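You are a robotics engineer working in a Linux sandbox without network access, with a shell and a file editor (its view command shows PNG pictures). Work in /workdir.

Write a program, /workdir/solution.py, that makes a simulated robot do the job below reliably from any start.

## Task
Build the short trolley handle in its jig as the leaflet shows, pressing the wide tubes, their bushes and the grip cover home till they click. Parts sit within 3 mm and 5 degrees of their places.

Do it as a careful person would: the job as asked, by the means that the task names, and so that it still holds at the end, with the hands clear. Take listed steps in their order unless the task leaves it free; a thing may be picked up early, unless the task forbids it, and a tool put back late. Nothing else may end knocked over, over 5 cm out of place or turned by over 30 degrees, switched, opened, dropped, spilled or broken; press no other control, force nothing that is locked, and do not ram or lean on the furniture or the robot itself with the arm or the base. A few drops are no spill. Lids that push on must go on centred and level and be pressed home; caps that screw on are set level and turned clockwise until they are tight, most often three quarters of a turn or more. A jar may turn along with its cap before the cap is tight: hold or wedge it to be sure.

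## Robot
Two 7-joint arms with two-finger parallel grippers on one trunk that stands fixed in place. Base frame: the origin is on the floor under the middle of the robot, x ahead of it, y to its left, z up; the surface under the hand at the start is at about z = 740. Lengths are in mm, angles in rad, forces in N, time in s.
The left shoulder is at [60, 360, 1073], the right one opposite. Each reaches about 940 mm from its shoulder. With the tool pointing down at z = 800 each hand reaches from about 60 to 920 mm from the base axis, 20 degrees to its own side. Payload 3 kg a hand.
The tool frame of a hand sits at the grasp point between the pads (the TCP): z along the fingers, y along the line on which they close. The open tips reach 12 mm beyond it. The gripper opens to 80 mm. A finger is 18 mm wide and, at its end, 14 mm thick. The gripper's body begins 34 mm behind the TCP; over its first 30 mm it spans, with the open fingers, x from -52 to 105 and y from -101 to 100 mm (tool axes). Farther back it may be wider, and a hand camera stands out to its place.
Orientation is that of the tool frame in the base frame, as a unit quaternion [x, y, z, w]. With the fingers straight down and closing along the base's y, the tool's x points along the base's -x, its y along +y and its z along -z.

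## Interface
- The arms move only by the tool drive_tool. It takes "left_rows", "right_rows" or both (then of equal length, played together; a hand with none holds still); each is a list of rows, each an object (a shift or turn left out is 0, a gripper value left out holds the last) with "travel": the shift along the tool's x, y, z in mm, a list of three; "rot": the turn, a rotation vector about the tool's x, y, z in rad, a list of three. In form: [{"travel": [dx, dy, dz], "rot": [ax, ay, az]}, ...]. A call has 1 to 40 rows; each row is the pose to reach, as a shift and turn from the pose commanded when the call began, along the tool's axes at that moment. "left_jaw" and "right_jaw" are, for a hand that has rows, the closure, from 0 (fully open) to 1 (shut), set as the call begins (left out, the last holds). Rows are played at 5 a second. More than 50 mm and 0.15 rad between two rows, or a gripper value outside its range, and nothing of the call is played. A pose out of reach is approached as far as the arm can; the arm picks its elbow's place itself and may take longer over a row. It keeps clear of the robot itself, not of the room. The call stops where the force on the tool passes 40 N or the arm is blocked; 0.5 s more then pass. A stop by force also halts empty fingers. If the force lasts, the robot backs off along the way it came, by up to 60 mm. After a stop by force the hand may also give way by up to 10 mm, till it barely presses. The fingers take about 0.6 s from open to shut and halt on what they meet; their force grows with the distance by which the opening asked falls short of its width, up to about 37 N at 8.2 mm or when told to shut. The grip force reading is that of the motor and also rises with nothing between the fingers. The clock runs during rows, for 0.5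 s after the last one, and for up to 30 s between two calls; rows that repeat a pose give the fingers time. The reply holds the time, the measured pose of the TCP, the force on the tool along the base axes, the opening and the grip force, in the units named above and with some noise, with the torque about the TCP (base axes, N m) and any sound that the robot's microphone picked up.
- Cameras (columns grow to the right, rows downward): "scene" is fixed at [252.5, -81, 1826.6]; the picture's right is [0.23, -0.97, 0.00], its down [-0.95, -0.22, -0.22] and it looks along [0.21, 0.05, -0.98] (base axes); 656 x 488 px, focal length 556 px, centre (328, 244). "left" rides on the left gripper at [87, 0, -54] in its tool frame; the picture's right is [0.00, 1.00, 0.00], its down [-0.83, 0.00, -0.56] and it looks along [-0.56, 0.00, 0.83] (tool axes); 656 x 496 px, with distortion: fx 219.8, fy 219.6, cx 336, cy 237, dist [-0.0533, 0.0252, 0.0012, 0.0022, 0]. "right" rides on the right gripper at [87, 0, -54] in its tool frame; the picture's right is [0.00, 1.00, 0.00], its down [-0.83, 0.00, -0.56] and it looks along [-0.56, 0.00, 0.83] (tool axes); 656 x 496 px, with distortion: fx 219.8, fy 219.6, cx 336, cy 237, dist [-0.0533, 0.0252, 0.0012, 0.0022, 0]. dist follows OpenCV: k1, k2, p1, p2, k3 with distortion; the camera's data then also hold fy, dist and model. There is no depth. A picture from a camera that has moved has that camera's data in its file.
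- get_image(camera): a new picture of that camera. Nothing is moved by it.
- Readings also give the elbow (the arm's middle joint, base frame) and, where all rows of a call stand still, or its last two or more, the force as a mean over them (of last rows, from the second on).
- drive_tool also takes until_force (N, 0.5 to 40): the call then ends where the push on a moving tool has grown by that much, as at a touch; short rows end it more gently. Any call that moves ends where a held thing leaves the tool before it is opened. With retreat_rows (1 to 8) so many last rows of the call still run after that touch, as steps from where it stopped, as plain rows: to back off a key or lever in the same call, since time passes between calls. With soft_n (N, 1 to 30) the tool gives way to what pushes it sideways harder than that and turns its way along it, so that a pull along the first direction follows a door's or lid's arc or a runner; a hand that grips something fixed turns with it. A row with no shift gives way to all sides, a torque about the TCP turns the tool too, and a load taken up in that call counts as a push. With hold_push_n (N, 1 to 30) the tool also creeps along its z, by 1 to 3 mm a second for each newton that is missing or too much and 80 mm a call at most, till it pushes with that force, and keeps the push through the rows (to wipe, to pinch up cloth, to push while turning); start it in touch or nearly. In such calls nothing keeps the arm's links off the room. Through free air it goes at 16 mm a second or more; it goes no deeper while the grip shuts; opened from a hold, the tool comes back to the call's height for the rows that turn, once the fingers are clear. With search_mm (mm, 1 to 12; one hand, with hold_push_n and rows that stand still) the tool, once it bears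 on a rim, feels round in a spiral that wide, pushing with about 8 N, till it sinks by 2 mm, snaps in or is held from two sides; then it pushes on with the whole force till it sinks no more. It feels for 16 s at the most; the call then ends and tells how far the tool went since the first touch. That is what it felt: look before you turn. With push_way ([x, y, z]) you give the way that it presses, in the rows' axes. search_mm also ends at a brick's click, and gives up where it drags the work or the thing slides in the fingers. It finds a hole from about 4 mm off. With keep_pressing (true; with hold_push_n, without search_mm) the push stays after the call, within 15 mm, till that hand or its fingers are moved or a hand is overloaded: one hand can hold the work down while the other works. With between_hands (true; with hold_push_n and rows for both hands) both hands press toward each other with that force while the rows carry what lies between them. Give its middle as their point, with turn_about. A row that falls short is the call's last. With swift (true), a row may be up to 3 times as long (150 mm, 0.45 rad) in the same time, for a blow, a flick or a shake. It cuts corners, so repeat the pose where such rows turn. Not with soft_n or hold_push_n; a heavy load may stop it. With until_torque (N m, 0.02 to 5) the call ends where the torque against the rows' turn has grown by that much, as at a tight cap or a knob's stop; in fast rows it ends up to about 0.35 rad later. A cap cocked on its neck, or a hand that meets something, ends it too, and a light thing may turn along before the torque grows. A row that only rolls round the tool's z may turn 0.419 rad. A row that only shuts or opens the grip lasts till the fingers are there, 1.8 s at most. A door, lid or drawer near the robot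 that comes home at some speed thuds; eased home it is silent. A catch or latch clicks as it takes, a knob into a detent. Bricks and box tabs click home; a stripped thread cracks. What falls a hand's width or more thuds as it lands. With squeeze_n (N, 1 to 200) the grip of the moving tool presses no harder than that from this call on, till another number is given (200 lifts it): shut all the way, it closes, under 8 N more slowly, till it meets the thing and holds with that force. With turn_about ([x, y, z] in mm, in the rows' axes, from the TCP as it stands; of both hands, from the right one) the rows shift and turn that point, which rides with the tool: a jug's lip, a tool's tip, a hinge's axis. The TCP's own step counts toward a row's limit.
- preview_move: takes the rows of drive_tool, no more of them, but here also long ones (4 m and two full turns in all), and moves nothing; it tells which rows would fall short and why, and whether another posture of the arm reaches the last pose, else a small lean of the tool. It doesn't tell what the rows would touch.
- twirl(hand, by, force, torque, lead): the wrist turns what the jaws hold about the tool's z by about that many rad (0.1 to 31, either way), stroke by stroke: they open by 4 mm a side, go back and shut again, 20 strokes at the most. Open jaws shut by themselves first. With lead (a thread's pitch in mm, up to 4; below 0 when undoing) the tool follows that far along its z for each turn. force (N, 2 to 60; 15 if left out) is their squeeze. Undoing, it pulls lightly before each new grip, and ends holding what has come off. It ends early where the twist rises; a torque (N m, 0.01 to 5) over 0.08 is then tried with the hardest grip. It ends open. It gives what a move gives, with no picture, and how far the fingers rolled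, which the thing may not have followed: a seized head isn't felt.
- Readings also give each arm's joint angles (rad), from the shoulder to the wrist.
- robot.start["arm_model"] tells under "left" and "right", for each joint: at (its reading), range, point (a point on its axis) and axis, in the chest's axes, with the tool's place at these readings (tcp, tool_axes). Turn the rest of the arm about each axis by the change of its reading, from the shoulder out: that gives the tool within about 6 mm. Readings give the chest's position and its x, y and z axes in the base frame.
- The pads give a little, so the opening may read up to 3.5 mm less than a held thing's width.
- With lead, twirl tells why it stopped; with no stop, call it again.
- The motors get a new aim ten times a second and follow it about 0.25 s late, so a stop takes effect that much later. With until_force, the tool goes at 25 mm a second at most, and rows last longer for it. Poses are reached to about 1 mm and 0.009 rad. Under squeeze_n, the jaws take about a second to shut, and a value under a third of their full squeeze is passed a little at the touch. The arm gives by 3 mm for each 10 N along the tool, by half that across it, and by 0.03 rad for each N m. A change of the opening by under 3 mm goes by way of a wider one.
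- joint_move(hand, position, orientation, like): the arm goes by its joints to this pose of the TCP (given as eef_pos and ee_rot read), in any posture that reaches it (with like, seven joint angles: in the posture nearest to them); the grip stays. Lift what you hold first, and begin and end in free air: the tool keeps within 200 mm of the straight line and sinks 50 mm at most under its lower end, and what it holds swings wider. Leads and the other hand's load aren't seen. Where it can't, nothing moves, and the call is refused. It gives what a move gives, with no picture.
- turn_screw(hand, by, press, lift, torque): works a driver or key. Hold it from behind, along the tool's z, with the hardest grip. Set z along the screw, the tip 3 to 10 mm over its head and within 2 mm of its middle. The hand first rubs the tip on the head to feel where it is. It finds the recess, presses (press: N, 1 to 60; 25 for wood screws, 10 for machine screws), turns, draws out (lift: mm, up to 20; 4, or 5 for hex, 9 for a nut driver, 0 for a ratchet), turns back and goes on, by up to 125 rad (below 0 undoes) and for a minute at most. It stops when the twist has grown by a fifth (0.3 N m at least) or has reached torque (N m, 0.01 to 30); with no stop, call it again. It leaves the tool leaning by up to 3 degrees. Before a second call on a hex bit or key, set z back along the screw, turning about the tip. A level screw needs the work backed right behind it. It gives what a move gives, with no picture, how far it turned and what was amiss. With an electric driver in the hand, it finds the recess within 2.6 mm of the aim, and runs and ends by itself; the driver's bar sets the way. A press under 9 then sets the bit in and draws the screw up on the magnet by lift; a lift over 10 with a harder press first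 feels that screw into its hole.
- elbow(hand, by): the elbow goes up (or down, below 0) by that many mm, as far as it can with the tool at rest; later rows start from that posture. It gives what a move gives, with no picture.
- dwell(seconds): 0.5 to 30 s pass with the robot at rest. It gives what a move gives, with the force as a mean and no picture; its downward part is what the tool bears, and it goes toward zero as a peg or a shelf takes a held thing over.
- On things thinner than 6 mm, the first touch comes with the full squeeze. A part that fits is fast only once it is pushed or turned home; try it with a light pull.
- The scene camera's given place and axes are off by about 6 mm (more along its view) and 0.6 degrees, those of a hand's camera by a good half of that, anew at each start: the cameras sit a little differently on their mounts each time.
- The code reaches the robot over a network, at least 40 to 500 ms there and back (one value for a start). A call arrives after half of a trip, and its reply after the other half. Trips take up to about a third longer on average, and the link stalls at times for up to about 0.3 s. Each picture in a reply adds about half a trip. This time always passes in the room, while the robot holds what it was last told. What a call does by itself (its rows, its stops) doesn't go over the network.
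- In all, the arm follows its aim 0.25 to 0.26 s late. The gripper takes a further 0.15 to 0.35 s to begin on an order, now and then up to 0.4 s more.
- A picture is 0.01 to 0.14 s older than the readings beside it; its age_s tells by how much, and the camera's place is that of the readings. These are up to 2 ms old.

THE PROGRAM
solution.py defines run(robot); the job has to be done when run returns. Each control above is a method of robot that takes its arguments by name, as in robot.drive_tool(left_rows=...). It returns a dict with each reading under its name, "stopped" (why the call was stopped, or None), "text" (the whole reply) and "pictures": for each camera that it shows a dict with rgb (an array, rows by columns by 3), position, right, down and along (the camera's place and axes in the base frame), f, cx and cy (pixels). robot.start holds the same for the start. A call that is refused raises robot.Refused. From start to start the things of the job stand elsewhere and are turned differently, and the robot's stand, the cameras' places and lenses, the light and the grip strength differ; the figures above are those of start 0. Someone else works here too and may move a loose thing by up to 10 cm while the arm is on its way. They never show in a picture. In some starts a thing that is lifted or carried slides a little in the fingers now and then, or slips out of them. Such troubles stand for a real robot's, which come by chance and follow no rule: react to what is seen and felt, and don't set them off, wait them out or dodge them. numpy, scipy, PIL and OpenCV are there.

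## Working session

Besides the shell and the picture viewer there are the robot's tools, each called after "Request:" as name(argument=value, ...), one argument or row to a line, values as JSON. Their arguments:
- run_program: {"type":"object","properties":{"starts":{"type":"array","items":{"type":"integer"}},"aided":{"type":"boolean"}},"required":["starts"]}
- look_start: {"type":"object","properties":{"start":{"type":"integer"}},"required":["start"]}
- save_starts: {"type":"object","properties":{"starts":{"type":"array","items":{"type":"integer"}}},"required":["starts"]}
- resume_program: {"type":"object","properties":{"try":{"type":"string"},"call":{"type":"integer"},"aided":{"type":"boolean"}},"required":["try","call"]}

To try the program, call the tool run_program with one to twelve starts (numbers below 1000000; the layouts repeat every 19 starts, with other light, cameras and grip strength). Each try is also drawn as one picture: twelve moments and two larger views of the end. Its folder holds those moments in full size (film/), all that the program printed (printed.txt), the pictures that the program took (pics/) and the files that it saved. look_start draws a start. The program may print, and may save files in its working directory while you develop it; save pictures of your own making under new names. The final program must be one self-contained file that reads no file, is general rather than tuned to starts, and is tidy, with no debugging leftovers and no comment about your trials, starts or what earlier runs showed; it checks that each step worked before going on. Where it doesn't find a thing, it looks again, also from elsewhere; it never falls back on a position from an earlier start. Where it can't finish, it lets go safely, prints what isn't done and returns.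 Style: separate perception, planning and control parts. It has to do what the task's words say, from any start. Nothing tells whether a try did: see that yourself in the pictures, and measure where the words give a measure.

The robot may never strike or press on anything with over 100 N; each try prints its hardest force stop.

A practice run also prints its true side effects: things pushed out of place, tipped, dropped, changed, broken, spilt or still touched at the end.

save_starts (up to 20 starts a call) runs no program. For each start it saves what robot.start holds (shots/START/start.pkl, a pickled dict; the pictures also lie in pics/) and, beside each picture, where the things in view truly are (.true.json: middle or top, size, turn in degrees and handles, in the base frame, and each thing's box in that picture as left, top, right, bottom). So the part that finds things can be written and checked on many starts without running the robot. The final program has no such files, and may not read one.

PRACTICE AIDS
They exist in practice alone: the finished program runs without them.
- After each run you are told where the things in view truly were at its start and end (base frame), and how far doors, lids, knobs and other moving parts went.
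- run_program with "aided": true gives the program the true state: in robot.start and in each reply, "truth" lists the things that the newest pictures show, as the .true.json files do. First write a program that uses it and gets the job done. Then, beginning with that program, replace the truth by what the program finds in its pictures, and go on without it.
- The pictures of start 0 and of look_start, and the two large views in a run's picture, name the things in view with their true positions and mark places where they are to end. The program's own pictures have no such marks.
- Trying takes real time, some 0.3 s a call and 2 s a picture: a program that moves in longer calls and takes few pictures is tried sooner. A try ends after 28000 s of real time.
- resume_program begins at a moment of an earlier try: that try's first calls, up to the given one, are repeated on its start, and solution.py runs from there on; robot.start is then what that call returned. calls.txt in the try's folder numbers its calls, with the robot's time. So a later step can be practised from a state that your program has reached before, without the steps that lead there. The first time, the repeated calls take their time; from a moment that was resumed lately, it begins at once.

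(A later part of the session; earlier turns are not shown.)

Request:
run_program(
  starts=[10,11,12,13,14,15,16,17,18],
  aided=true,
)

```text
start 10: the program ran to its end; ended at 80 s after 52 calls; force stops 0; side effects: none; picture: runs/016_start10/film.png
truly, at the start (base frame, mm): foot bracket middle [637.0, 455.0, 757.0], turned -19.0 degrees; top bezel middle [504.0, 90.0, 746.0], turned 92.0 degrees; grip shell middle [674.0, 283.0, 762.0], turned 102.0 degrees; button bar middle [443.0, 109.0, 750.0], turned 78.0 degrees; narrow tube middle [661.0, -233.0, 808.0], turned -91.0 degrees; push rod middle [660.0, -293.0, 800.0], turned -91.0 degrees; return spring middle [815.0, -275.0, 751.0], turned -73.0 degrees; narrow tube middle [721.0, -234.0, 808.0], turned -91.0 degrees; push rod middle [720.0, -294.0, 800.0], turned -91.0 degrees; return spring middle [525.0, -454.0, 751.0], turned 22.0 degrees; grip cover middle [768.0, 286.0, 749.0], turned -94.0 degrees; wide tube middle [677.0, -23.0, 780.0], turned -93.0 degrees; guide bush middle [748.0, 142.0, 751.0], turned -88.0 degrees; wide tube middle [704.0, 79.0, 780.0], turned -52.0 degrees; guide bush middle [752.0, -66.0, 751.0], turned 119.0 degrees; leaflet middle [929.0, 124.0, 873.0], turned -93.0 degrees
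truly, at the end (base frame, mm): foot bracket middle [637.0, 455.0, 757.0], turned -19.0 degrees; top bezel middle [504.0, 90.0, 746.0], turned 92.0 degrees; grip shell middle [674.0, 283.0, 762.0], turned 102.0 degrees; button bar middle [443.0, 109.0, 750.0], turned 78.0 degrees; narrow tube middle [661.0, -233.0, 808.0], turned -91.0 degrees; push rod middle [660.0, -293.0, 800.0], turned -91.0 degrees; return spring middle [815.0, -275.0, 751.0], turned -73.0 degrees; narrow tube middle [721.0, -234.0, 808.0], turned -91.0 degrees; push rod middle [720.0, -294.0, 800.0], turned -91.0 degrees; return spring middle [525.0, -454.0, 751.0], turned 22.0 degrees; grip cover middle [768.0, 286.0, 749.0], turned -94.0 degrees; wide tube middle [677.0, -23.0, 780.0], turned -93.0 degrees; guide bush middle [748.0, 142.0, 751.0], turned -88.0 degrees; wide tube middle [704.0, 79.0, 780.0], turned -52.0 degrees; guide bush middle [752.0, -66.0, 751.0], turned 119.0 degrees; spring stand middle [545.0, -302.0, 748.0], turned -90.0 degrees
left [ True] [-0.51 -0.09  0.12  2.35 -0.22  1.06 -0.78] [-0.016 -0.096 -0.363  2.346 -0.272  1.072 -0.74 ] [ 0.4  0.  -0.3]
left [ True] [-0.27  0.65  0.08  1.3  -0.23  1.26 -1.17] [-0.063  0.66  -0.208  1.299 -0.044  1.244 -1.267] [-0.6 -1.2  0.4]
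left [ True] [-0.02  0.68  0.09  1.25 -0.05  1.31  0.07] [ 0.229  0.693 -0.279  1.243  0.185  1.314 -0.051] [0.9 1.7 0.4]
left [ True] [ 0.33  0.64  0.09  1.31 -0.12  1.25 -0.78] [ 0.407  0.644 -0.026  1.306 -0.052  1.251 -0.819] [-0.4 -0.5 -1.3]
left [ True] [ 0.09  0.22  0.1   2.09 -0.45  0.96 -1.09] [ 0.349  0.223 -0.162  2.091 -0.382  0.935 -1.14 ] [-1.5 -0.6 -2.2]
left [ True] [ 0.51  0.21  0.08  2.11 -0.39  0.78 -1.58] [ 0.494  0.213  0.099  2.114 -0.393  0.784 -1.576] [-0.1 -0.9  1.7]
left [ True] [ 0.66  0.12  0.09  2.08 -0.    1.11  0.05] [ 0.628  0.122  0.117  2.077 -0.007  1.114  0.047] [ 0.4  0.6 -0.7]
left [ True] [ 0.09 -0.15  0.08  2.4   0.06  1.16  0.14] [ 0.319 -0.154 -0.141  2.398  0.026  1.152  0.169] [-0.3 -0.1 -0.4]
right [ True] [-0.39 -0.09  0.01  2.34 -0.23  1.06 -0.78] [-0.583 -0.093  0.197  2.346 -0.209  1.059 -0.792] [1.6 0.2 0.2]
right [ True] [-0.2   0.65 -0.01  1.3  -0.17  1.25 -1.2 ] [-0.415  0.674  0.293  1.292 -0.363  1.278 -1.107] [-0.5  0.4 -1.6]
right [ True] [0.04 0.67 0.   1.26 0.   1.3  0.04] [-0.115  0.679  0.225  1.257 -0.14   1.307  0.112] [-1.6 -0.8  0.3]
right [ True] [ 0.39  0.64 -0.    1.31 -0.06  1.25 -0.82] [ 0.058  0.691  0.471  1.302 -0.37   1.292 -0.665] [-2.   0.3 -0.6]
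right [ True] [ 0.19  0.22  0.    2.09 -0.42  0.95 -1.11] [-0.202  0.237  0.415  2.079 -0.529  0.986 -1.04 ] [-1.   0.8  0.1]
right [ True] [ 0.6   0.22 -0.01  2.11 -0.36  0.78 -1.59] [-0.054  0.278  0.67   2.096 -0.581  0.845 -1.45 ] [ 1.  -0.7 -0.4]
right [ True] [0.74 0.12 0.   2.08 0.01 1.11 0.04] [ 0.126  0.148  0.635  2.077 -0.089  1.119  0.105] [ 0.9 -1.   0.1]
right [ True] [ 0.18 -0.15 -0.    2.4   0.05  1.15  0.15] [-0.159 -0.159  0.328  2.4    0.105  1.157  0.105] [-1.4  0.8 -1.7]
real 72 s, robot 72 s, cpu 1 s

start 11: the program ran to its end; ended at 68 s after 52 calls; force stops 0; side effects: none; picture: runs/016_start11/film.png
truly, at the start (base frame, mm): foot bracket middle [495.0, 427.0, 757.0], turned -91.0 degrees; top bezel middle [580.0, 436.0, 746.0], turned -83.0 degrees; grip shell middle [692.0, 502.0, 762.0], turned -77.0 degrees; button bar middle [517.0, 112.0, 750.0], turned 71.0 degrees; narrow tube middle [705.0, -84.0, 808.0], turned -97.0 degrees; push rod middle [698.0, -144.0, 800.0], turned -97.0 degrees; return spring middle [604.0, -232.0, 751.0], turned -43.0 degrees; narrow tube middle [765.0, -92.0, 808.0], turned -97.0 degrees; push rod middle [757.0, -151.0, 800.0], turned -97.0 degrees; return spring middle [704.0, 116.0, 751.0], turned 24.0 degrees; grip cover middle [760.0, 295.0, 749.0], turned -126.0 degrees; wide tube middle [838.0, -107.0, 780.0], turned -177.0 degrees; guide bush middle [726.0, -277.0, 751.0], turned 57.0 degrees; wide tube middle [885.0, -40.0, 780.0], turned -164.0 degrees; guide bush middle [754.0, 157.0, 751.0], turned 126.0 degrees; spring stand middle [595.0, -152.0, 748.0], turned -90.0 degrees
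truly, at the end (base frame, mm): foot bracket middle [495.0, 427.0, 757.0], turned -91.0 degrees; top bezel middle [580.0, 436.0, 746.0], turned -83.0 degrees; grip shell middle [692.0, 502.0, 762.0], turned -77.0 degrees; button bar middle [517.0, 112.0, 750.0], turned 71.0 degrees; narrow tube middle [705.0, -84.0, 808.0], turned -97.0 degrees; push rod middle [698.0, -144.0, 800.0], turned -97.0 degrees; return spring middle [604.0, -232.0, 751.0], turned -43.0 degrees; narrow tube middle [765.0, -92.0, 808.0], turned -97.0 degrees; push rod middle [757.0, -151.0, 800.0], turned -97.0 degrees; return spring middle [704.0, 116.0, 751.0], turned 24.0 degrees; grip cover middle [760.0, 295.0, 749.0], turned -126.0 degrees; wide tube middle [838.0, -107.0, 780.0], turned -177.0 degrees; guide bush middle [726.0, -277.0, 751.0], turned 57.0 degrees; wide tube middle [885.0, -40.0, 780.0], turned -164.0 degrees; guide bush middle [754.0, 157.0, 751.0], turned 126.0 degrees
left [ True] [-0.56 -0.09  0.18  2.35 -0.22  1.06 -0.78] [-0.082 -0.094 -0.297  2.346 -0.267  1.072 -0.747] [ 0.1  0.5 -0.1]
left [ True] [-0.3   0.65  0.12  1.3  -0.25  1.26 -1.16] [-0.101  0.656 -0.154  1.3   -0.075  1.241 -1.248] [-0.3 -0.5 -0.1]
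left [ True] [-0.04  0.67  0.12  1.25 -0.08  1.31  0.08] [ 0.175  0.681 -0.194  1.248  0.122  1.314 -0.019] [-0.9  0.5  1.1]
left [ True] [ 0.3   0.64  0.12  1.31 -0.14  1.25 -0.77] [ 0.37   0.642  0.023  1.307 -0.079  1.25  -0.805] [ 0.  -0.7  0. ]
left [ True] [ 0.02  0.22  0.18  2.08 -0.47  0.97 -1.08] [ 0.262  0.22  -0.072  2.086 -0.41   0.946 -1.117] [-0.5  0.2 -0.4]
left [ True] [ 0.44  0.21  0.15  2.12 -0.41  0.78 -1.57] [ 0.41   0.215  0.182  2.115 -0.421  0.782 -1.559] [0.9 1.6 0.7]
left [ True] [ 0.63  0.12  0.12  2.07 -0.01  1.12  0.05] [ 0.553  0.126  0.197  2.072 -0.021  1.122  0.058] [ 0.4 -0.5 -0.1]
left [ True] [ 0.08 -0.15  0.1   2.39  0.07  1.16  0.13] [ 0.246 -0.15  -0.072  2.395  0.042  1.161  0.152] [-0.1 -0.5  0.1]
right [ True] [-0.48 -0.09  0.1   2.35 -0.23  1.06 -0.78] [-0.086 -0.098 -0.295  2.347 -0.267  1.066 -0.747] [ 0.2 -0.3 -0.2]
right [ True] [-0.26  0.65  0.07  1.3  -0.22  1.25 -1.18] [-0.103  0.654 -0.152  1.306 -0.08   1.237 -1.246] [-0.9 -0.3 -1.6]
right [ True] [-0.01  0.68  0.08  1.24 -0.05  1.32  0.07] [ 0.171  0.688 -0.19   1.236  0.124  1.318 -0.017] [ 0.8 -0.3  0. ]
right [ True] [ 0.33  0.64  0.08  1.31 -0.11  1.26 -0.79] [ 0.37   0.641  0.021  1.306 -0.079  1.257 -0.808] [-0.8  0.   1.6]
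right [ True] [ 0.15  0.22  0.05  2.08 -0.44  0.95 -1.1 ] [ 0.262  0.218 -0.07   2.087 -0.407  0.942 -1.121] [-0.1  1.2  0.2]
right [ True] [ 0.55  0.21  0.04  2.12 -0.38  0.77 -1.58] [ 0.414  0.216  0.182  2.115 -0.422  0.78  -1.552] [ 0.1 -0.1  0. ]
right [ True] [ 0.66  0.12  0.08  2.07 -0.    1.12  0.05] [ 0.553  0.126  0.195  2.072 -0.016  1.121  0.059] [ 0.5  0.2 -0.2]
right [ True] [ 0.09 -0.16  0.08  2.4   0.06  1.16  0.13] [ 0.246 -0.155 -0.073  2.398  0.04   1.154  0.152] [-0.2 -1.   0.5]
real 59 s, robot 59 s, cpu 1 s

start 12: the program ran to its end; ended at 63 s after 52 calls; force stops 0; side effects: none; picture: runs/016_start12/film.png
truly, at the start (base frame, mm): foot bracket middle [515.0, 210.0, 757.0], turned 86.0 degrees; top bezel middle [618.0, 403.0, 746.0], turned -106.0 degrees; grip shell middle [792.0, 65.0, 762.0], turned -92.0 degrees; button bar middle [488.0, -179.0, 750.0], turned 93.0 degrees; narrow tube middle [664.0, -187.0, 808.0], turned -89.0 degrees; push rod middle [665.0, -247.0, 800.0], turned -89.0 degrees; return spring middle [828.0, -194.0, 751.0], turned 2.0 degrees; narrow tube middle [724.0, -186.0, 808.0], turned -89.0 degrees; push rod middle [725.0, -246.0, 800.0], turned -89.0 degrees; return spring middle [595.0, -104.0, 751.0], turned 152.0 degrees; grip cover middle [769.0, 279.0, 749.0], turned 66.0 degrees; wide tube middle [520.0, 73.0, 780.0], turned -125.0 degrees; guide bush middle [510.0, -32.0, 751.0], turned -131.0 degrees; wide tube middle [526.0, -316.0, 780.0], turned 1.0 degrees; guide bush middle [561.0, -165.0, 751.0], turned 140.0 degrees; spring stand middle [595.0, -302.0, 748.0], turned -90.0 degrees
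truly, at the end (base frame, mm): foot bracket middle [515.0, 210.0, 757.0], turned 86.0 degrees; top bezel middle [618.0, 403.0, 746.0], turned -106.0 degrees; grip shell middle [792.0, 65.0, 762.0], turned -92.0 degrees; button bar middle [488.0, -179.0, 750.0], turned 93.0 degrees; narrow tube middle [664.0, -187.0, 808.0], turned -89.0 degrees; push rod middle [665.0, -247.0, 800.0], turned -89.0 degrees; return spring middle [828.0, -194.0, 751.0], turned 2.0 degrees; narrow tube middle [724.0, -186.0, 808.0], turned -89.0 degrees; push rod middle [725.0, -246.0, 800.0], turned -89.0 degrees; return spring middle [595.0, -104.0, 751.0], turned 152.0 degrees; grip cover middle [769.0, 279.0, 749.0], turned 66.0 degrees; wide tube middle [520.0, 73.0, 780.0], turned -125.0 degrees; guide bush middle [510.0, -32.0, 751.0], turned -131.0 degrees; wide tube middle [526.0, -316.0, 780.0], turned 1.0 degrees; guide bush middle [561.0, -165.0, 751.0], turned 140.0 degrees; spring stand middle [595.0, -302.0, 748.0], turned -90.0 degrees
left [ True] [-0.49 -0.09  0.11  2.35 -0.23  1.06 -0.78] [-0.063 -0.096 -0.316  2.347 -0.267  1.068 -0.749] [-0.4  0.3 -1.1]
left [ True] [-0.26  0.67  0.07  1.28 -0.23  1.27 -1.17] [-0.089  0.67  -0.169  1.279 -0.07   1.251 -1.246] [ 2.  -1.2 -1.3]
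left [ True] [-0.02  0.67  0.09  1.26 -0.05  1.3   0.06] [ 0.18   0.677 -0.206  1.255  0.138  1.307 -0.03 ] [-0.9  1.9  0.5]
left [ True] [ 0.33  0.65  0.08  1.3  -0.12  1.26 -0.79] [ 0.384  0.644  0.002  1.302 -0.066  1.258 -0.812] [0.  0.5 0.1]
left [ True] [ 0.13  0.22  0.06  2.09 -0.45  0.95 -1.1 ] [ 0.281  0.218 -0.093  2.089 -0.408  0.942 -1.124] [-0.5  0.9 -0.4]
left [ True] [ 0.55  0.21  0.05  2.11 -0.38  0.79 -1.57] [ 0.436  0.216  0.166  2.108 -0.415  0.792 -1.553] [-1.  -2.6  2.1]
left [ True] [0.65 0.12 0.09 2.07 0.   1.12 0.04] [ 0.569  0.126  0.176  2.073 -0.01   1.117  0.051] [ 1.6  0.5 -0.5]
left [ True] [ 0.09 -0.15  0.09  2.39  0.06  1.16  0.14] [ 0.265 -0.147 -0.089  2.384  0.038  1.161  0.161] [ 2.6 -0.9  2.1]
right [ True] [-0.55 -0.09  0.17  2.35 -0.22  1.06 -0.78] [-0.073 -0.094 -0.304  2.347 -0.269  1.066 -0.744] [ 0.8  0.6 -0.8]
right [ True] [-0.3   0.66  0.13  1.28 -0.26  1.27 -1.16] [-0.099  0.663 -0.161  1.288 -0.072  1.25  -1.251] [-0.1 -1.3 -0.7]
right [ True] [-0.05  0.68  0.14  1.23 -0.08  1.32  0.08] [ 0.175  0.688 -0.197  1.232  0.131  1.319 -0.024] [ 1.5 -0.1  2.8]
right [ True] [ 0.29  0.64  0.13  1.31 -0.15  1.25 -0.76] [ 0.38   0.641  0.012  1.309 -0.077  1.25  -0.799] [-1.   1.8 -0.2]
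right [ True] [ 0.03  0.23  0.17  2.08 -0.47  0.96 -1.08] [ 0.267  0.223 -0.082  2.087 -0.408  0.939 -1.122] [ 0.7 -2.7 -1.8]
right [ True] [ 0.44  0.21  0.16  2.11 -0.4   0.78 -1.57] [ 0.419  0.216  0.18   2.112 -0.405  0.787 -1.567] [-1.1  2.   1.3]
right [ True] [ 0.61  0.12  0.14  2.08 -0.01  1.12  0.05] [ 0.559  0.119  0.19   2.077 -0.016  1.119  0.058] [-0.8 -0.1  1.4]
right [ True] [ 0.04 -0.15  0.13  2.39  0.07  1.16  0.14] [ 0.255 -0.15  -0.075  2.395  0.033  1.159  0.164] [-0.1  0.5  0.2]
real 54 s, robot 54 s, cpu 1 s

start 13: the program ran to its end; ended at 80 s after 52 calls; force stops 0; side effects: none; picture: runs/016_start13/film.png
truly, at the start (base frame, mm): foot bracket middle [456.0, 358.0, 757.0], turned 107.0 degrees; top bezel middle [561.0, 450.0, 746.0], turned -92.0 degrees; grip shell middle [707.0, 265.0, 762.0], turned 72.0 degrees; button bar middle [431.0, -121.0, 750.0], turned -89.0 degrees; narrow tube middle [640.0, -122.0, 808.0], turned -101.0 degrees; push rod middle [629.0, -181.0, 800.0], turned -101.0 degrees; return spring middle [494.0, -172.0, 751.0], turned 160.0 degrees; narrow tube middle [699.0, -133.0, 808.0], turned -101.0 degrees; push rod middle [688.0, -192.0, 800.0], turned -101.0 degrees; return spring middle [489.0, -234.0, 751.0], turned 142.0 degrees; grip cover middle [688.0, 477.0, 749.0], turned -54.0 degrees; wide tube middle [435.0, -253.0, 780.0], turned -67.0 degrees; guide bush middle [686.0, -281.0, 751.0], turned -8.0 degrees; wide tube middle [475.0, 6.0, 780.0], turned 36.0 degrees; guide bush middle [476.0, 108.0, 751.0], turned 158.0 degrees; spring stand middle [545.0, -202.0, 748.0], turned -90.0 degrees
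truly, at the end (base frame, mm): foot bracket middle [456.0, 358.0, 757.0], turned 107.0 degrees; top bezel middle [561.0, 450.0, 746.0], turned -92.0 degrees; grip shell middle [707.0, 265.0, 762.0], turned 72.0 degrees; button bar middle [431.0, -121.0, 750.0], turned -89.0 degrees; narrow tube middle [640.0, -122.0, 808.0], turned -101.0 degrees; push rod middle [629.0, -181.0, 800.0], turned -101.0 degrees; return spring middle [494.0, -172.0, 751.0], turned 160.0 degrees; narrow tube middle [699.0, -133.0, 808.0], turned -101.0 degrees; push rod middle [688.0, -192.0, 800.0], turned -101.0 degrees; return spring middle [489.0, -234.0, 751.0], turned 142.0 degrees; grip cover middle [688.0, 477.0, 749.0], turned -54.0 degrees; wide tube middle [435.0, -253.0, 780.0], turned -67.0 degrees; guide bush middle [686.0, -281.0, 751.0], turned -8.0 degrees; wide tube middle [475.0, 6.0, 780.0], turned 36.0 degrees; guide bush middle [476.0, 108.0, 751.0], turned 158.0 degrees
left [ True] [-0.48 -0.09  0.1   2.35 -0.23  1.06 -0.78] [-0.066 -0.096 -0.314  2.347 -0.269  1.065 -0.747] [ 0.6  0.1 -1. ]
left [ True] [-0.26  0.65  0.07  1.29 -0.22  1.26 -1.18] [-0.094  0.658 -0.169  1.295 -0.068  1.244 -1.251] [-0.5  1.5  1.4]
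left [ True] [-0.01  0.68  0.08  1.25 -0.05  1.31  0.07] [ 0.183  0.684 -0.206  1.244  0.133  1.316 -0.024] [-0.5 -1.6  0.6]
left [ True] [ 0.33  0.64  0.08  1.32 -0.11  1.25 -0.79] [ 0.38   0.635  0.005  1.318 -0.068  1.246 -0.81 ] [-1.4  1.5  0. ]
left [ True] [ 0.11  0.22  0.09  2.08 -0.44  0.97 -1.1 ] [ 0.276  0.222 -0.087  2.08  -0.396  0.953 -1.131] [-0.3  0.4  0.5]
left [ True] [ 0.52  0.21  0.07  2.12 -0.39  0.77 -1.58] [ 0.426  0.215  0.168  2.121 -0.415  0.775 -1.559] [-0.4  0.3 -0.3]
left [ True] [ 0.66  0.12  0.09  2.08 -0.    1.12  0.04] [ 0.565  0.12   0.182  2.079 -0.014  1.117  0.051] [-0.2  1.3 -0.1]
left [ True] [ 0.09 -0.16  0.09  2.4   0.06  1.16  0.13] [ 0.262 -0.157 -0.084  2.4    0.037  1.155  0.157] [-1.2 -0.5  1.1]
right [ True] [-0.41 -0.09  0.02  2.35 -0.24  1.06 -0.77] [-0.131 -0.093 -0.25   2.347 -0.264  1.068 -0.752] [-0.2 -0.1 -0.9]
right [ True] [-0.2   0.65 -0.01  1.3  -0.17  1.25 -1.19] [-0.127  0.653 -0.115  1.299 -0.101  1.246 -1.227] [-0.7  1.4  0.3]
right [ True] [ 0.04  0.68 -0.01  1.24  0.01  1.31  0.03] [ 0.145  0.684 -0.155  1.241  0.105  1.314 -0.012] [ 0.4 -0.5 -0.3]
right [ True] [ 0.39  0.64 -0.01  1.32 -0.06  1.25 -0.82] [ 0.319  0.637  0.091  1.318 -0.124  1.248 -0.787] [-0.5 -1.8  0.1]
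right [ True] [ 0.17  0.22  0.02  2.08 -0.43  0.96 -1.11] [ 0.19   0.22   0.     2.079 -0.426  0.956 -1.11 ] [ 0.6 -1.2  1.6]
right [ True] [ 0.59  0.21  0.01  2.12 -0.37  0.76 -1.59] [ 0.349  0.223  0.25   2.114 -0.445  0.784 -1.543] [ 0.5  0.6 -1.1]
right [ True] [ 0.75  0.12 -0.01  2.08  0.01  1.12  0.04] [ 0.492  0.122  0.258  2.08  -0.028  1.119  0.066] [-0.9 -1.5 -1. ]
right [ True] [ 0.19 -0.15 -0.01  2.4   0.05  1.15  0.15] [ 0.19  -0.15  -0.014  2.398  0.045  1.152  0.15 ] [-0.2 -0.1 -0.9]
real 68 s, robot 68 s, cpu 1 s

start 14: the program ran to its end; ended at 61 s after 52 calls; force stops 0; side effects: none; picture: runs/016_start14/film.png
truly, at the start (base frame, mm): foot bracket middle [409.0, 374.0, 757.0], turned -98.0 degrees; top bezel middle [508.0, 340.0, 746.0], turned -90.0 degrees; grip shell middle [636.0, 345.0, 762.0], turned -91.0 degrees; button bar middle [495.0, -191.0, 750.0], turned -8.0 degrees; narrow tube middle [624.0, -193.0, 808.0], turned -90.0 degrees; push rod middle [624.0, -253.0, 800.0], turned -90.0 degrees; return spring middle [431.0, -466.0, 751.0], turned -81.0 degrees; narrow tube middle [684.0, -193.0, 808.0], turned -90.0 degrees; push rod middle [684.0, -253.0, 800.0], turned -90.0 degrees; return spring middle [510.0, -440.0, 751.0], turned 0.0 degrees; grip cover middle [709.0, 193.0, 749.0], turned -97.0 degrees; wide tube middle [644.0, -340.0, 755.0], turned 166.0 degrees; guide bush middle [570.0, -341.0, 751.0], turned -156.0 degrees; wide tube middle [658.0, 15.0, 780.0], turned 30.0 degrees; guide bush middle [675.0, -355.0, 751.0], turned 171.0 degrees; tube stand middle [654.0, -189.0, 755.0], turned -90.0 degrees
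truly, at the end (base frame, mm): foot bracket middle [409.0, 374.0, 757.0], turned -98.0 degrees; top bezel middle [508.0, 340.0, 746.0], turned -90.0 degrees; grip shell middle [636.0, 345.0, 762.0], turned -91.0 degrees; button bar middle [495.0, -191.0, 750.0], turned -8.0 degrees; narrow tube middle [624.0, -193.0, 808.0], turned -90.0 degrees; push rod middle [624.0, -253.0, 800.0], turned -90.0 degrees; return spring middle [431.0, -466.0, 751.0], turned -81.0 degrees; narrow tube middle [684.0, -193.0, 808.0], turned -90.0 degrees; push rod middle [684.0, -253.0, 800.0], turned -90.0 degrees; return spring middle [510.0, -440.0, 751.0], turned 0.0 degrees; grip cover middle [709.0, 193.0, 749.0], turned -97.0 degrees; wide tube middle [644.0, -340.0, 755.0], turned 166.0 degrees; guide bush middle [570.0, -341.0, 751.0], turned -156.0 degrees; wide tube middle [658.0, 15.0, 780.0], turned 30.0 degrees; guide bush middle [675.0, -355.0, 751.0], turned 171.0 degrees; spring stand middle [495.0, -302.0, 748.0], turned -90.0 degrees
left [ True] [-0.49 -0.1   0.11  2.35 -0.23  1.06 -0.78] [ 0.148 -0.108 -0.524  2.346 -0.293  1.077 -0.724] [-0.2 -0.3  0.5]
left [ True] [-0.26  0.66  0.08  1.28 -0.22  1.26 -1.18] [ 0.04   0.689 -0.36   1.288  0.065  1.246 -1.318] [ 1.2 -0.6 -2.1]
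left [ True] [-0.03  0.68  0.1   1.24 -0.06  1.31  0.07] [ 0.328  0.723 -0.431  1.234  0.286  1.337 -0.101] [ 0.3  1.8 -0.9]
left [ True] [ 0.32  0.64  0.09  1.31 -0.12  1.25 -0.78] [ 0.51   0.651 -0.175  1.306  0.04   1.248 -0.864] [ 0.6  0.  -0.6]
left [ True] [ 0.14  0.22  0.06  2.08 -0.44  0.96 -1.1 ] [ 0.499  0.23  -0.316  2.089 -0.347  0.93  -1.162] [-0.7 -0.4 -0.5]
left [ True] [ 0.54  0.22  0.05  2.11 -0.38  0.78 -1.58] [ 0.632  0.215 -0.042  2.114 -0.354  0.775 -1.599] [ 0.7 -0.1  0.9]
left [ True] [ 0.64  0.12  0.1   2.08 -0.01  1.12  0.06] [ 0.759  0.119 -0.016  2.077  0.007  1.117  0.045] [-0.3 -0.3  0.1]
left [ True] [ 0.07 -0.15  0.1   2.4   0.07  1.15  0.13] [ 0.557 -0.157 -0.375  2.398 -0.005  1.148  0.197] [ 0.1 -1.2 -2.4]
right [ True] [-0.49 -0.09  0.1   2.35 -0.23  1.06 -0.78] [-0.264 -0.089 -0.119  2.347 -0.248  1.063 -0.761] [-0.3 -0.8 -1.7]
right [ True] [-0.22  0.65  0.01  1.3  -0.19  1.26 -1.19] [-0.204  0.648 -0.007  1.302 -0.173  1.253 -1.199] [-1.9  1.4  0.5]
right [ True] [ 0.05  0.68 -0.02  1.24  0.02  1.31  0.03] [ 0.077  0.681 -0.051  1.241  0.04   1.307  0.021] [ 1.   1.2 -1. ]
right [ True] [ 0.39  0.64 -0.    1.31 -0.07  1.24 -0.81] [ 0.255  0.648  0.185  1.309 -0.185  1.257 -0.752] [-0.4  0.8  0.1]
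right [ True] [ 0.07  0.23  0.12  2.08 -0.46  0.97 -1.09] [ 0.096  0.223  0.099  2.077 -0.454  0.963 -1.091] [ 1.4 -1.   0.8]
right [ True] [ 0.52  0.22  0.08  2.11 -0.39  0.78 -1.58] [ 0.258  0.23   0.342  2.108 -0.466  0.799 -1.529] [ 0.6  0.4 -0.6]
right [ True] [ 0.76  0.12 -0.02  2.08  0.02  1.12  0.03] [ 0.407  0.124  0.344  2.079 -0.031  1.119  0.07 ] [-0.5 -0.9  0.6]
right [ True] [ 0.22 -0.15 -0.04  2.4   0.04  1.15  0.16] [ 0.113 -0.15   0.065  2.396  0.056  1.15   0.145] [ 0.5  1.3 -0.6]
real 58 s, robot 58 s, cpu 1 s

start 15: the program ran to its end; ended at 67 s after 52 calls; force stops 0; side effects: none; picture: runs/016_start15/film.png
truly, at the start (base frame, mm): foot bracket middle [478.0, 392.0, 757.0], turned -90.0 degrees; top bezel middle [556.0, 396.0, 746.0], turned -104.0 degrees; grip shell middle [461.0, 166.0, 762.0], turned 100.0 degrees; button bar middle [455.0, -299.0, 750.0], turned 59.0 degrees; narrow tube middle [614.0, -162.0, 808.0], turned -87.0 degrees; push rod middle [616.0, -222.0, 800.0], turned -87.0 degrees; return spring middle [506.0, -20.0, 751.0], turned -108.0 degrees; narrow tube middle [674.0, -159.0, 808.0], turned -87.0 degrees; push rod middle [676.0, -219.0, 800.0], turned -87.0 degrees; return spring middle [678.0, -2.0, 751.0], turned -141.0 degrees; grip cover middle [726.0, 277.0, 749.0], turned -124.0 degrees; wide tube middle [536.0, -172.0, 780.0], turned -180.0 degrees; guide bush middle [464.0, 3.0, 751.0], turned 101.0 degrees; wide tube middle [775.0, -116.0, 780.0], turned -140.0 degrees; guide bush middle [676.0, 112.0, 751.0], turned 24.0 degrees; tube stand middle [643.0, -156.0, 755.0], turned -87.0 degrees
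truly, at the end (base frame, mm): foot bracket middle [478.0, 392.0, 757.0], turned -90.0 degrees; top bezel middle [556.0, 396.0, 746.0], turned -104.0 degrees; grip shell middle [461.0, 166.0, 762.0], turned 100.0 degrees; button bar middle [455.0, -299.0, 750.0], turned 59.0 degrees; narrow tube middle [614.0, -162.0, 808.0], turned -87.0 degrees; push rod middle [616.0, -222.0, 800.0], turned -87.0 degrees; return spring middle [506.0, -20.0, 751.0], turned -108.0 degrees; narrow tube middle [674.0, -159.0, 808.0], turned -87.0 degrees; push rod middle [676.0, -219.0, 800.0], turned -87.0 degrees; return spring middle [678.0, -2.0, 751.0], turned -141.0 degrees; grip cover middle [726.0, 277.0, 749.0], turned -124.0 degrees; wide tube middle [536.0, -172.0, 780.0], turned -180.0 degrees; guide bush middle [464.0, 3.0, 751.0], turned 101.0 degrees; wide tube middle [775.0, -116.0, 780.0], turned -140.0 degrees; guide bush middle [676.0, 112.0, 751.0], turned 24.0 degrees; spring stand middle [545.0, -252.0, 748.0], turned -90.0 degrees
left [ True] [-0.44 -0.09  0.06  2.35 -0.23  1.06 -0.77] [-0.096 -0.096 -0.283  2.347 -0.267  1.068 -0.747] [ 0.3 -0.5 -0.7]
left [ True] [-0.22  0.65  0.01  1.29 -0.18  1.25 -1.2 ] [-0.112  0.66  -0.143  1.293 -0.08   1.25  -1.248] [-0.6  0.4 -0.9]
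left [ True] [ 0.03  0.68  0.01  1.24 -0.01  1.31  0.04] [ 0.166  0.684 -0.183  1.239  0.12   1.314 -0.016] [0.7 0.2 0.7]
left [ True] [ 0.38  0.64  0.01  1.32 -0.08  1.24 -0.8 ] [ 0.372  0.639  0.023  1.314 -0.087  1.243 -0.798] [ 0.1  0.  -0.1]
left [ True] [ 0.14  0.22  0.06  2.08 -0.44  0.96 -1.1 ] [ 0.258  0.222 -0.068  2.082 -0.408  0.951 -1.124] [0.  0.1 0.1]
left [ True] [ 0.56  0.22  0.03  2.11 -0.37  0.77 -1.59] [ 0.408  0.22   0.185  2.11  -0.419  0.785 -1.56 ] [ 1.1  0.2 -0.1]
left [ True] [0.73 0.12 0.01 2.08 0.01 1.11 0.04] [ 0.548  0.119  0.197  2.077 -0.012  1.117  0.059] [0.6 0.4 1.6]
left [ True] [ 0.17 -0.15  0.    2.39  0.05  1.16  0.15] [ 0.244 -0.147 -0.07   2.391  0.042  1.159  0.155] [ 0.9  0.  -0.1]
right [ True] [-0.45 -0.09  0.07  2.35 -0.23  1.06 -0.77] [-0.066 -0.098 -0.312  2.349 -0.271  1.063 -0.744] [ 0.5  0.3 -1. ]
right [ True] [-0.24  0.66  0.04  1.28 -0.2   1.26 -1.19] [-0.094  0.665 -0.166  1.288 -0.066  1.251 -1.253] [ 0.4 -0.7 -0.1]
right [ True] [-0.01  0.67  0.07  1.26 -0.05  1.3   0.06] [ 0.182  0.677 -0.206  1.257  0.133  1.304 -0.028] [-0.7 -0.4 -0.2]
right [ True] [ 0.34  0.65  0.06  1.3  -0.11  1.25 -0.79] [ 0.386  0.644  0.     1.304 -0.068  1.251 -0.808] [ 0.6 -0.1  0. ]
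right [ True] [ 0.18  0.22  0.01  2.08 -0.43  0.95 -1.11] [ 0.281  0.218 -0.093  2.087 -0.4    0.946 -1.129] [-0.7 -0.5  0.5]
right [ True] [ 0.58  0.21  0.01  2.11 -0.36  0.78 -1.6 ] [ 0.431  0.218  0.164  2.112 -0.405  0.785 -1.566] [-0.1  0.7  0.1]
right [ True] [0.66 0.12 0.09 2.07 0.   1.12 0.04] [ 0.571  0.122  0.176  2.075 -0.01   1.119  0.052] [ 0.4 -0.2  0.1]
right [ True] [ 0.09 -0.15  0.09  2.4   0.06  1.15  0.14] [ 0.264 -0.154 -0.089  2.396  0.033  1.154  0.164] [ 0.3 -0.5  0.7]
real 60 s, robot 59 s, cpu 1 s

start 16: the program ran to its end; ended at 73 s after 52 calls; force stops 0; side effects: none; picture: runs/016_start16/film.png
truly, at the start (base frame, mm): foot bracket middle [626.0, 118.0, 757.0], turned -126.0 degrees; top bezel middle [629.0, 332.0, 746.0], turned -80.0 degrees; grip shell middle [720.0, 329.0, 762.0], turned -90.0 degrees; button bar middle [634.0, -196.0, 750.0], turned -78.0 degrees; narrow tube middle [786.0, -196.0, 808.0], turned -98.0 degrees; push rod middle [778.0, -255.0, 800.0], turned -98.0 degrees; return spring middle [698.0, -211.0, 751.0], turned 79.0 degrees; narrow tube middle [846.0, -204.0, 808.0], turned -98.0 degrees; push rod middle [837.0, -264.0, 800.0], turned -98.0 degrees; grip cover middle [855.0, 352.0, 749.0], turned -162.0 degrees; wide tube middle [892.0, 100.0, 780.0], turned 164.0 degrees; guide bush middle [613.0, -29.0, 751.0], turned 23.0 degrees; wide tube middle [582.0, -82.0, 780.0], turned -107.0 degrees; guide bush middle [637.0, -393.0, 751.0], turned -106.0 degrees; spring stand middle [695.0, -302.0, 748.0], turned -90.0 degrees
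truly, at the end (base frame, mm): foot bracket middle [626.0, 118.0, 757.0], turned -126.0 degrees; top bezel middle [629.0, 332.0, 746.0], turned -80.0 degrees; grip shell middle [720.0, 329.0, 762.0], turned -90.0 degrees; button bar middle [634.0, -196.0, 750.0], turned -78.0 degrees; narrow tube middle [786.0, -196.0, 808.0], turned -98.0 degrees; push rod middle [778.0, -255.0, 800.0], turned -98.0 degrees; return spring middle [698.0, -211.0, 751.0], turned 79.0 degrees; narrow tube middle [846.0, -204.0, 808.0], turned -98.0 degrees; push rod middle [837.0, -264.0, 800.0], turned -98.0 degrees; grip cover middle [855.0, 352.0, 749.0], turned -162.0 degrees; wide tube middle [892.0, 100.0, 780.0], turned 164.0 degrees; guide bush middle [613.0, -29.0, 751.0], turned 23.0 degrees; wide tube middle [582.0, -82.0, 780.0], turned -107.0 degrees; guide bush middle [637.0, -393.0, 751.0], turned -106.0 degrees
left [ True] [-0.54 -0.09  0.16  2.35 -0.22  1.06 -0.78] [ 0.115 -0.103 -0.492  2.347 -0.286  1.072 -0.733] [-0.3 -0.1 -1.3]
left [ True] [-0.29  0.66  0.12  1.28 -0.25  1.27 -1.16] [ 0.005  0.682 -0.309  1.281  0.024  1.253 -1.295] [1.4 0.  0.7]
left [ True] [-0.04  0.67  0.12  1.26 -0.07  1.31  0.08] [ 0.3    0.7   -0.379  1.251  0.244  1.323 -0.077] [-1.7 -0.9  1.5]
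left [ True] [ 0.3   0.64  0.12  1.32 -0.14  1.24 -0.78] [ 0.497  0.642 -0.155  1.318  0.03   1.241 -0.867] [-0.4  0.8 -0.2]
left [ True] [ 0.05  0.22  0.15  2.08 -0.46  0.96 -1.09] [ 0.44   0.225 -0.257  2.091 -0.36   0.932 -1.157] [-0.8  0.6 -0.2]
left [ True] [ 0.47  0.21  0.13  2.12 -0.4   0.78 -1.58] [ 0.639  0.213 -0.052  2.121 -0.346  0.763 -1.609] [ 0.2  0.  -0.1]
left [ True] [ 0.63  0.13  0.12  2.07 -0.01  1.12  0.06] [ 0.771  0.126 -0.026  2.068  0.009  1.124  0.044] [-0.1 -2.   0. ]
left [ True] [ 0.07 -0.15  0.1   2.39  0.07  1.16  0.13] [ 0.452 -0.157 -0.271  2.393  0.01   1.159  0.185] [ 0.3 -1.5  1.7]
right [ True] [-0.6  -0.1   0.21  2.35 -0.22  1.05 -0.79] [-0.098 -0.098 -0.283  2.349 -0.271  1.066 -0.75 ] [-0.3 -0.4 -0.3]
right [ True] [-0.3   0.65  0.12  1.3  -0.25  1.26 -1.16] [-0.112  0.649 -0.143  1.306 -0.08   1.243 -1.243] [-2.1 -0.4  1.4]
right [ True] [-0.03  0.69  0.1   1.23 -0.07  1.32  0.07] [ 0.166  0.695 -0.183  1.227  0.117  1.318 -0.016] [ 2.3 -0.2 -0.8]
right [ True] [ 0.31  0.65  0.11  1.3  -0.13  1.26 -0.78] [ 0.337  0.649  0.066  1.29  -0.105  1.267 -0.796] [ 1.3 -1.1  1.8]
right [ True] [-0.03  0.23  0.23  2.08 -0.49  0.96 -1.07] [ 0.26   0.222 -0.072  2.089 -0.408  0.935 -1.121] [ 0.5  0.4 -1.5]
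right [ True] [ 0.41  0.21  0.19  2.12 -0.42  0.78 -1.55] [ 0.414  0.215  0.183  2.119 -0.421  0.78  -1.557] [-1.2  0.4 -0.3]
right [ True] [ 0.64  0.12  0.1   2.07 -0.01  1.13  0.05] [ 0.553  0.126  0.194  2.07  -0.019  1.126  0.063] [ 0.7 -0.7  0.1]
right [ True] [ 0.11 -0.15  0.07  2.39  0.06  1.16  0.14] [ 0.248 -0.145 -0.072  2.391  0.042  1.155  0.157] [ 0.8  1.3 -0.7]
real 62 s, robot 62 s, cpu 1 s

start 17: the program ran to its end; ended at 83 s after 52 calls; force stops 0; side effects: none; picture: runs/016_start17/film.png
truly, at the start (base frame, mm): foot bracket middle [466.0, 335.0, 757.0], turned -79.0 degrees; top bezel middle [542.0, 325.0, 746.0], turned -92.0 degrees; grip shell middle [622.0, 364.0, 762.0], turned -85.0 degrees; button bar middle [508.0, -175.0, 750.0], turned -48.0 degrees; narrow tube middle [639.0, -228.0, 808.0], turned -90.0 degrees; push rod middle [638.0, -288.0, 800.0], turned -90.0 degrees; return spring middle [584.0, -283.0, 751.0], turned -55.0 degrees; narrow tube middle [699.0, -228.0, 808.0], turned -90.0 degrees; push rod middle [698.0, -288.0, 800.0], turned -90.0 degrees; return spring middle [445.0, -349.0, 751.0], turned -120.0 degrees; grip cover middle [702.0, 211.0, 749.0], turned 90.0 degrees; wide tube middle [771.0, 94.0, 780.0], turned -81.0 degrees; guide bush middle [684.0, 48.0, 751.0], turned -175.0 degrees; wide tube middle [482.0, 179.0, 780.0], turned 60.0 degrees; guide bush middle [717.0, -24.0, 751.0], turned -58.0 degrees; spring stand middle [545.0, -302.0, 748.0], turned -90.0 degrees
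truly, at the end (base frame, mm): foot bracket middle [466.0, 335.0, 757.0], turned -79.0 degrees; top bezel middle [542.0, 325.0, 746.0], turned -92.0 degrees; grip shell middle [622.0, 364.0, 762.0], turned -85.0 degrees; button bar middle [508.0, -175.0, 750.0], turned -48.0 degrees; narrow tube middle [639.0, -228.0, 808.0], turned -90.0 degrees; push rod middle [638.0, -288.0, 800.0], turned -90.0 degrees; return spring middle [584.0, -283.0, 751.0], turned -55.0 degrees; narrow tube middle [699.0, -228.0, 808.0], turned -90.0 degrees; push rod middle [698.0, -288.0, 800.0], turned -90.0 degrees; return spring middle [445.0, -349.0, 751.0], turned -120.0 degrees; grip cover middle [702.0, 211.0, 749.0], turned 90.0 degrees; wide tube middle [771.0, 94.0, 780.0], turned -81.0 degrees; guide bush middle [684.0, 48.0, 751.0], turned -175.0 degrees; wide tube middle [482.0, 179.0, 780.0], turned 60.0 degrees; guide bush middle [717.0, -24.0, 751.0], turned -58.0 degrees; spring stand middle [545.0, -302.0, 748.0], turned -90.0 degrees
left [ True] [-0.47 -0.09  0.09  2.35 -0.23  1.06 -0.78] [-0.058 -0.098 -0.321  2.349 -0.274  1.066 -0.744] [ 0.3  0.3 -0.6]
left [ True] [-0.26  0.66  0.07  1.28 -0.22  1.27 -1.17] [-0.089  0.667 -0.173  1.281 -0.061  1.257 -1.25 ] [ 0.5 -0.5  0.3]
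left [ True] [-0.03  0.67  0.09  1.25 -0.06  1.31  0.07] [ 0.185  0.682 -0.211  1.25   0.136  1.309 -0.03 ] [-0.3  0.8  0.1]
left [ True] [ 0.32  0.64  0.09  1.31 -0.12  1.25 -0.79] [ 0.384  0.641  0.002  1.311 -0.065  1.248 -0.815] [-0.4 -0.1  0. ]
left [ True] [ 0.14  0.22  0.05  2.09 -0.44  0.96 -1.09] [ 0.283  0.22  -0.094  2.087 -0.403  0.942 -1.119] [-0.8  0.8 -0.8]
left [ True] [ 0.54  0.21  0.05  2.11 -0.37  0.78 -1.59] [ 0.431  0.218  0.162  2.112 -0.41   0.784 -1.566] [0.7 0.1 0.2]
left [ True] [ 0.64  0.12  0.1   2.08 -0.01  1.12  0.05] [ 0.571  0.119  0.178  2.079 -0.016  1.119  0.056] [-0.7  0.7  0.5]
left [ True] [ 0.06 -0.16  0.11  2.4   0.07  1.15  0.13] [ 0.264 -0.155 -0.089  2.402  0.038  1.152  0.154] [-1.2 -0.1 -0.4]
right [ True] [-0.47 -0.09  0.08  2.35 -0.23  1.07 -0.78] [-0.119 -0.096 -0.26   2.344 -0.262  1.073 -0.749] [0.2 0.4 0.6]
right [ True] [-0.22  0.65  0.02  1.3  -0.19  1.25 -1.19] [-0.122  0.656 -0.126  1.3   -0.098  1.239 -1.237] [-0.2 -0.6 -1.3]
right [ True] [0.04 0.67 0.   1.24 0.   1.31 0.04] [ 0.154  0.679 -0.164  1.248  0.11   1.307 -0.012] [0.4 0.7 0.9]
right [ True] [ 0.38  0.64  0.01  1.3  -0.08  1.26 -0.8 ] [ 0.33   0.646  0.08   1.302 -0.122  1.26  -0.782] [ 0.  -0.5  0.3]
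right [ True] [ 0.1   0.22  0.09  2.08 -0.44  0.96 -1.1 ] [ 0.199  0.218 -0.005  2.084 -0.419  0.953 -1.115] [-0.7  0.3 -0.1]
right [ True] [ 0.54  0.21  0.05  2.12 -0.38  0.77 -1.58] [ 0.356  0.216  0.241  2.117 -0.436  0.784 -1.546] [-0.6  0.4  0.5]
right [ True] [ 0.74  0.12 -0.    2.07  0.01  1.12  0.03] [ 0.496  0.126  0.25   2.073 -0.017  1.121  0.056] [ 0.6 -0.8  0.2]
right [ True] [ 0.19 -0.15 -0.01  2.39  0.04  1.16  0.15] [ 0.197 -0.15  -0.021  2.393  0.044  1.159  0.15 ] [ 1.  -0.2  0.8]
real 71 s, robot 71 s, cpu 1 s

start 18: the program ran to its end; ended at 69 s after 52 calls; force stops 0; side effects: none; picture: runs/016_start18/film.png
truly, at the start (base frame, mm): foot bracket middle [451.0, 314.0, 757.0], turned -93.0 degrees; top bezel middle [552.0, 440.0, 746.0], turned -87.0 degrees; grip shell middle [623.0, 356.0, 762.0], turned -84.0 degrees; button bar middle [473.0, 46.0, 750.0], turned 42.0 degrees; narrow tube middle [628.0, -185.0, 808.0], turned -94.0 degrees; push rod middle [624.0, -244.0, 800.0], turned -94.0 degrees; return spring middle [652.0, -23.0, 751.0], turned -73.0 degrees; narrow tube middle [688.0, -189.0, 808.0], turned -94.0 degrees; push rod middle [684.0, -249.0, 800.0], turned -94.0 degrees; return spring middle [697.0, -19.0, 751.0], turned -6.0 degrees; grip cover middle [705.0, 356.0, 749.0], turned -92.0 degrees; wide tube middle [660.0, -369.0, 780.0], turned -136.0 degrees; guide bush middle [670.0, 155.0, 751.0], turned 11.0 degrees; wide tube middle [787.0, -147.0, 780.0], turned 27.0 degrees; guide bush middle [442.0, -191.0, 751.0], turned -10.0 degrees; spring stand middle [545.0, -252.0, 748.0], turned -90.0 degrees
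truly, at the end (base frame, mm): foot bracket middle [451.0, 314.0, 757.0], turned -93.0 degrees; top bezel middle [552.0, 440.0, 746.0], turned -87.0 degrees; grip shell middle [623.0, 356.0, 762.0], turned -84.0 degrees; button bar middle [473.0, 46.0, 750.0], turned 42.0 degrees; narrow tube middle [628.0, -185.0, 808.0], turned -94.0 degrees; push rod middle [624.0, -244.0, 800.0], turned -94.0 degrees; return spring middle [652.0, -23.0, 751.0], turned -73.0 degrees; narrow tube middle [688.0, -189.0, 808.0], turned -94.0 degrees; push rod middle [684.0, -249.0, 800.0], turned -94.0 degrees; return spring middle [697.0, -19.0, 751.0], turned -6.0 degrees; grip cover middle [705.0, 356.0, 749.0], turned -92.0 degrees; wide tube middle [660.0, -369.0, 780.0], turned -136.0 degrees; guide bush middle [670.0, 155.0, 751.0], turned 11.0 degrees; wide tube middle [787.0, -147.0, 780.0], turned 27.0 degrees; guide bush middle [442.0, -191.0, 751.0], turned -10.0 degrees; spring stand middle [545.0, -252.0, 748.0], turned -90.0 degrees
left [ True] [-0.43 -0.09  0.04  2.36 -0.23  1.06 -0.78] [-0.138 -0.098 -0.243  2.353 -0.26   1.063 -0.752] [-1.  -0.6 -1.6]
left [ True] [-0.2   0.65 -0.02  1.29 -0.16  1.26 -1.2 ] [-0.131  0.654 -0.11   1.29  -0.105  1.253 -1.23 ] [ 0.1 -1.4  2.7]
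left [ True] [ 0.06  0.67 -0.03  1.25  0.02  1.3   0.03] [ 0.143  0.677 -0.15   1.251  0.098  1.304 -0.009] [ 0.   0.5 -0.4]
left [ True] [ 0.4   0.64 -0.02  1.32 -0.05  1.24 -0.82] [ 0.318  0.646  0.096  1.312 -0.127  1.246 -0.782] [-0.2  0.  -2.7]
left [ True] [ 0.15  0.22  0.05  2.09 -0.44  0.95 -1.1 ] [ 0.187  0.22   0.009  2.086 -0.429  0.949 -1.105] [-0.7 -0.8 -0.6]
left [ True] [ 0.58  0.21  0.01  2.12 -0.36  0.78 -1.6 ] [ 0.34   0.22   0.255  2.112 -0.436  0.794 -1.555] [1.2 1.3 1.2]
left [ True] [ 0.77  0.12 -0.03  2.07  0.02  1.12  0.04] [ 0.487  0.124  0.264  2.073 -0.023  1.124  0.066] [-1.  -0.3  1.1]
left [ True] [ 0.21 -0.15 -0.04  2.4   0.04  1.15  0.15] [ 0.183 -0.15  -0.014  2.396  0.049  1.15   0.143] [ 1.1  1.4 -0.5]
right [ True] [-0.5  -0.1   0.11  2.35 -0.22  1.06 -0.78] [ 0.021 -0.103 -0.396  2.347 -0.274  1.073 -0.74 ] [0.2 1.5 0.7]
right [ True] [-0.27  0.65  0.07  1.3  -0.22  1.25 -1.17] [-0.045  0.665 -0.236  1.304 -0.024  1.237 -1.272] [-1.4 -0.9 -3.2]
right [ True] [-0.01  0.68  0.08  1.24 -0.05  1.32  0.06] [ 0.25   0.698 -0.307  1.236  0.197  1.326 -0.058] [ 0.4 -0.5  1.9]
right [ True] [ 0.33  0.64  0.08  1.32 -0.11  1.25 -0.79] [ 0.452  0.637 -0.091  1.321 -0.009  1.246 -0.846] [-2.5 -0.8 -0.8]
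right [ True] [ 0.09  0.23  0.11  2.08 -0.45  0.96 -1.09] [ 0.375  0.227 -0.19   2.082 -0.375  0.939 -1.143] [ 1.1  0.3 -0.4]
right [ True] [ 0.5   0.22  0.09  2.11 -0.4   0.77 -1.56] [ 0.52   0.22   0.073  2.115 -0.394  0.771 -1.569] [ 0.4  1.8 -1.6]
right [ True] [0.67 0.12 0.08 2.07 0.   1.12 0.04] [0.649 0.12  0.093 2.073 0.    1.124 0.045] [ 0.5 -1.2  0.7]
right [ True] [ 0.1  -0.15  0.07  2.4   0.06  1.15  0.14] [ 0.438 -0.155 -0.262  2.398  0.012  1.148  0.18 ] [ 0.7 -0.2 -0.7]
real 64 s, robot 64 s, cpu 1 s
```

```bash
cd /workdir && mkdir -p keep/sv && for d in runs/015_start* runs/016_start*; do n=${d##*start}; mkdir -p keep/sv/$n; cp -r $d/rec.pkl $d/pics keep/sv/$n/; done; du -sh keep/sv; python - <<'E'
import glob,numpy as np,cv2
from PIL import Image
fs=sorted(glob.glob('keep/sv/1/pics/*.png'))
ims=[np.array(Image.open(f).convert('RGB'))[:488] for f in fs]
ims=[cv2.resize(i,(492,366),interpolation=cv2.INTER_AREA) for i in ims]
while len(ims)%4: ims.append(ims[0]*0)
Image.fromarray(np.vstack([np.hstack(ims[i:i+4]) for i in range(0,len(ims),4)])).save('pics/m.png')
E
```

```text
140M	keep/sv
```

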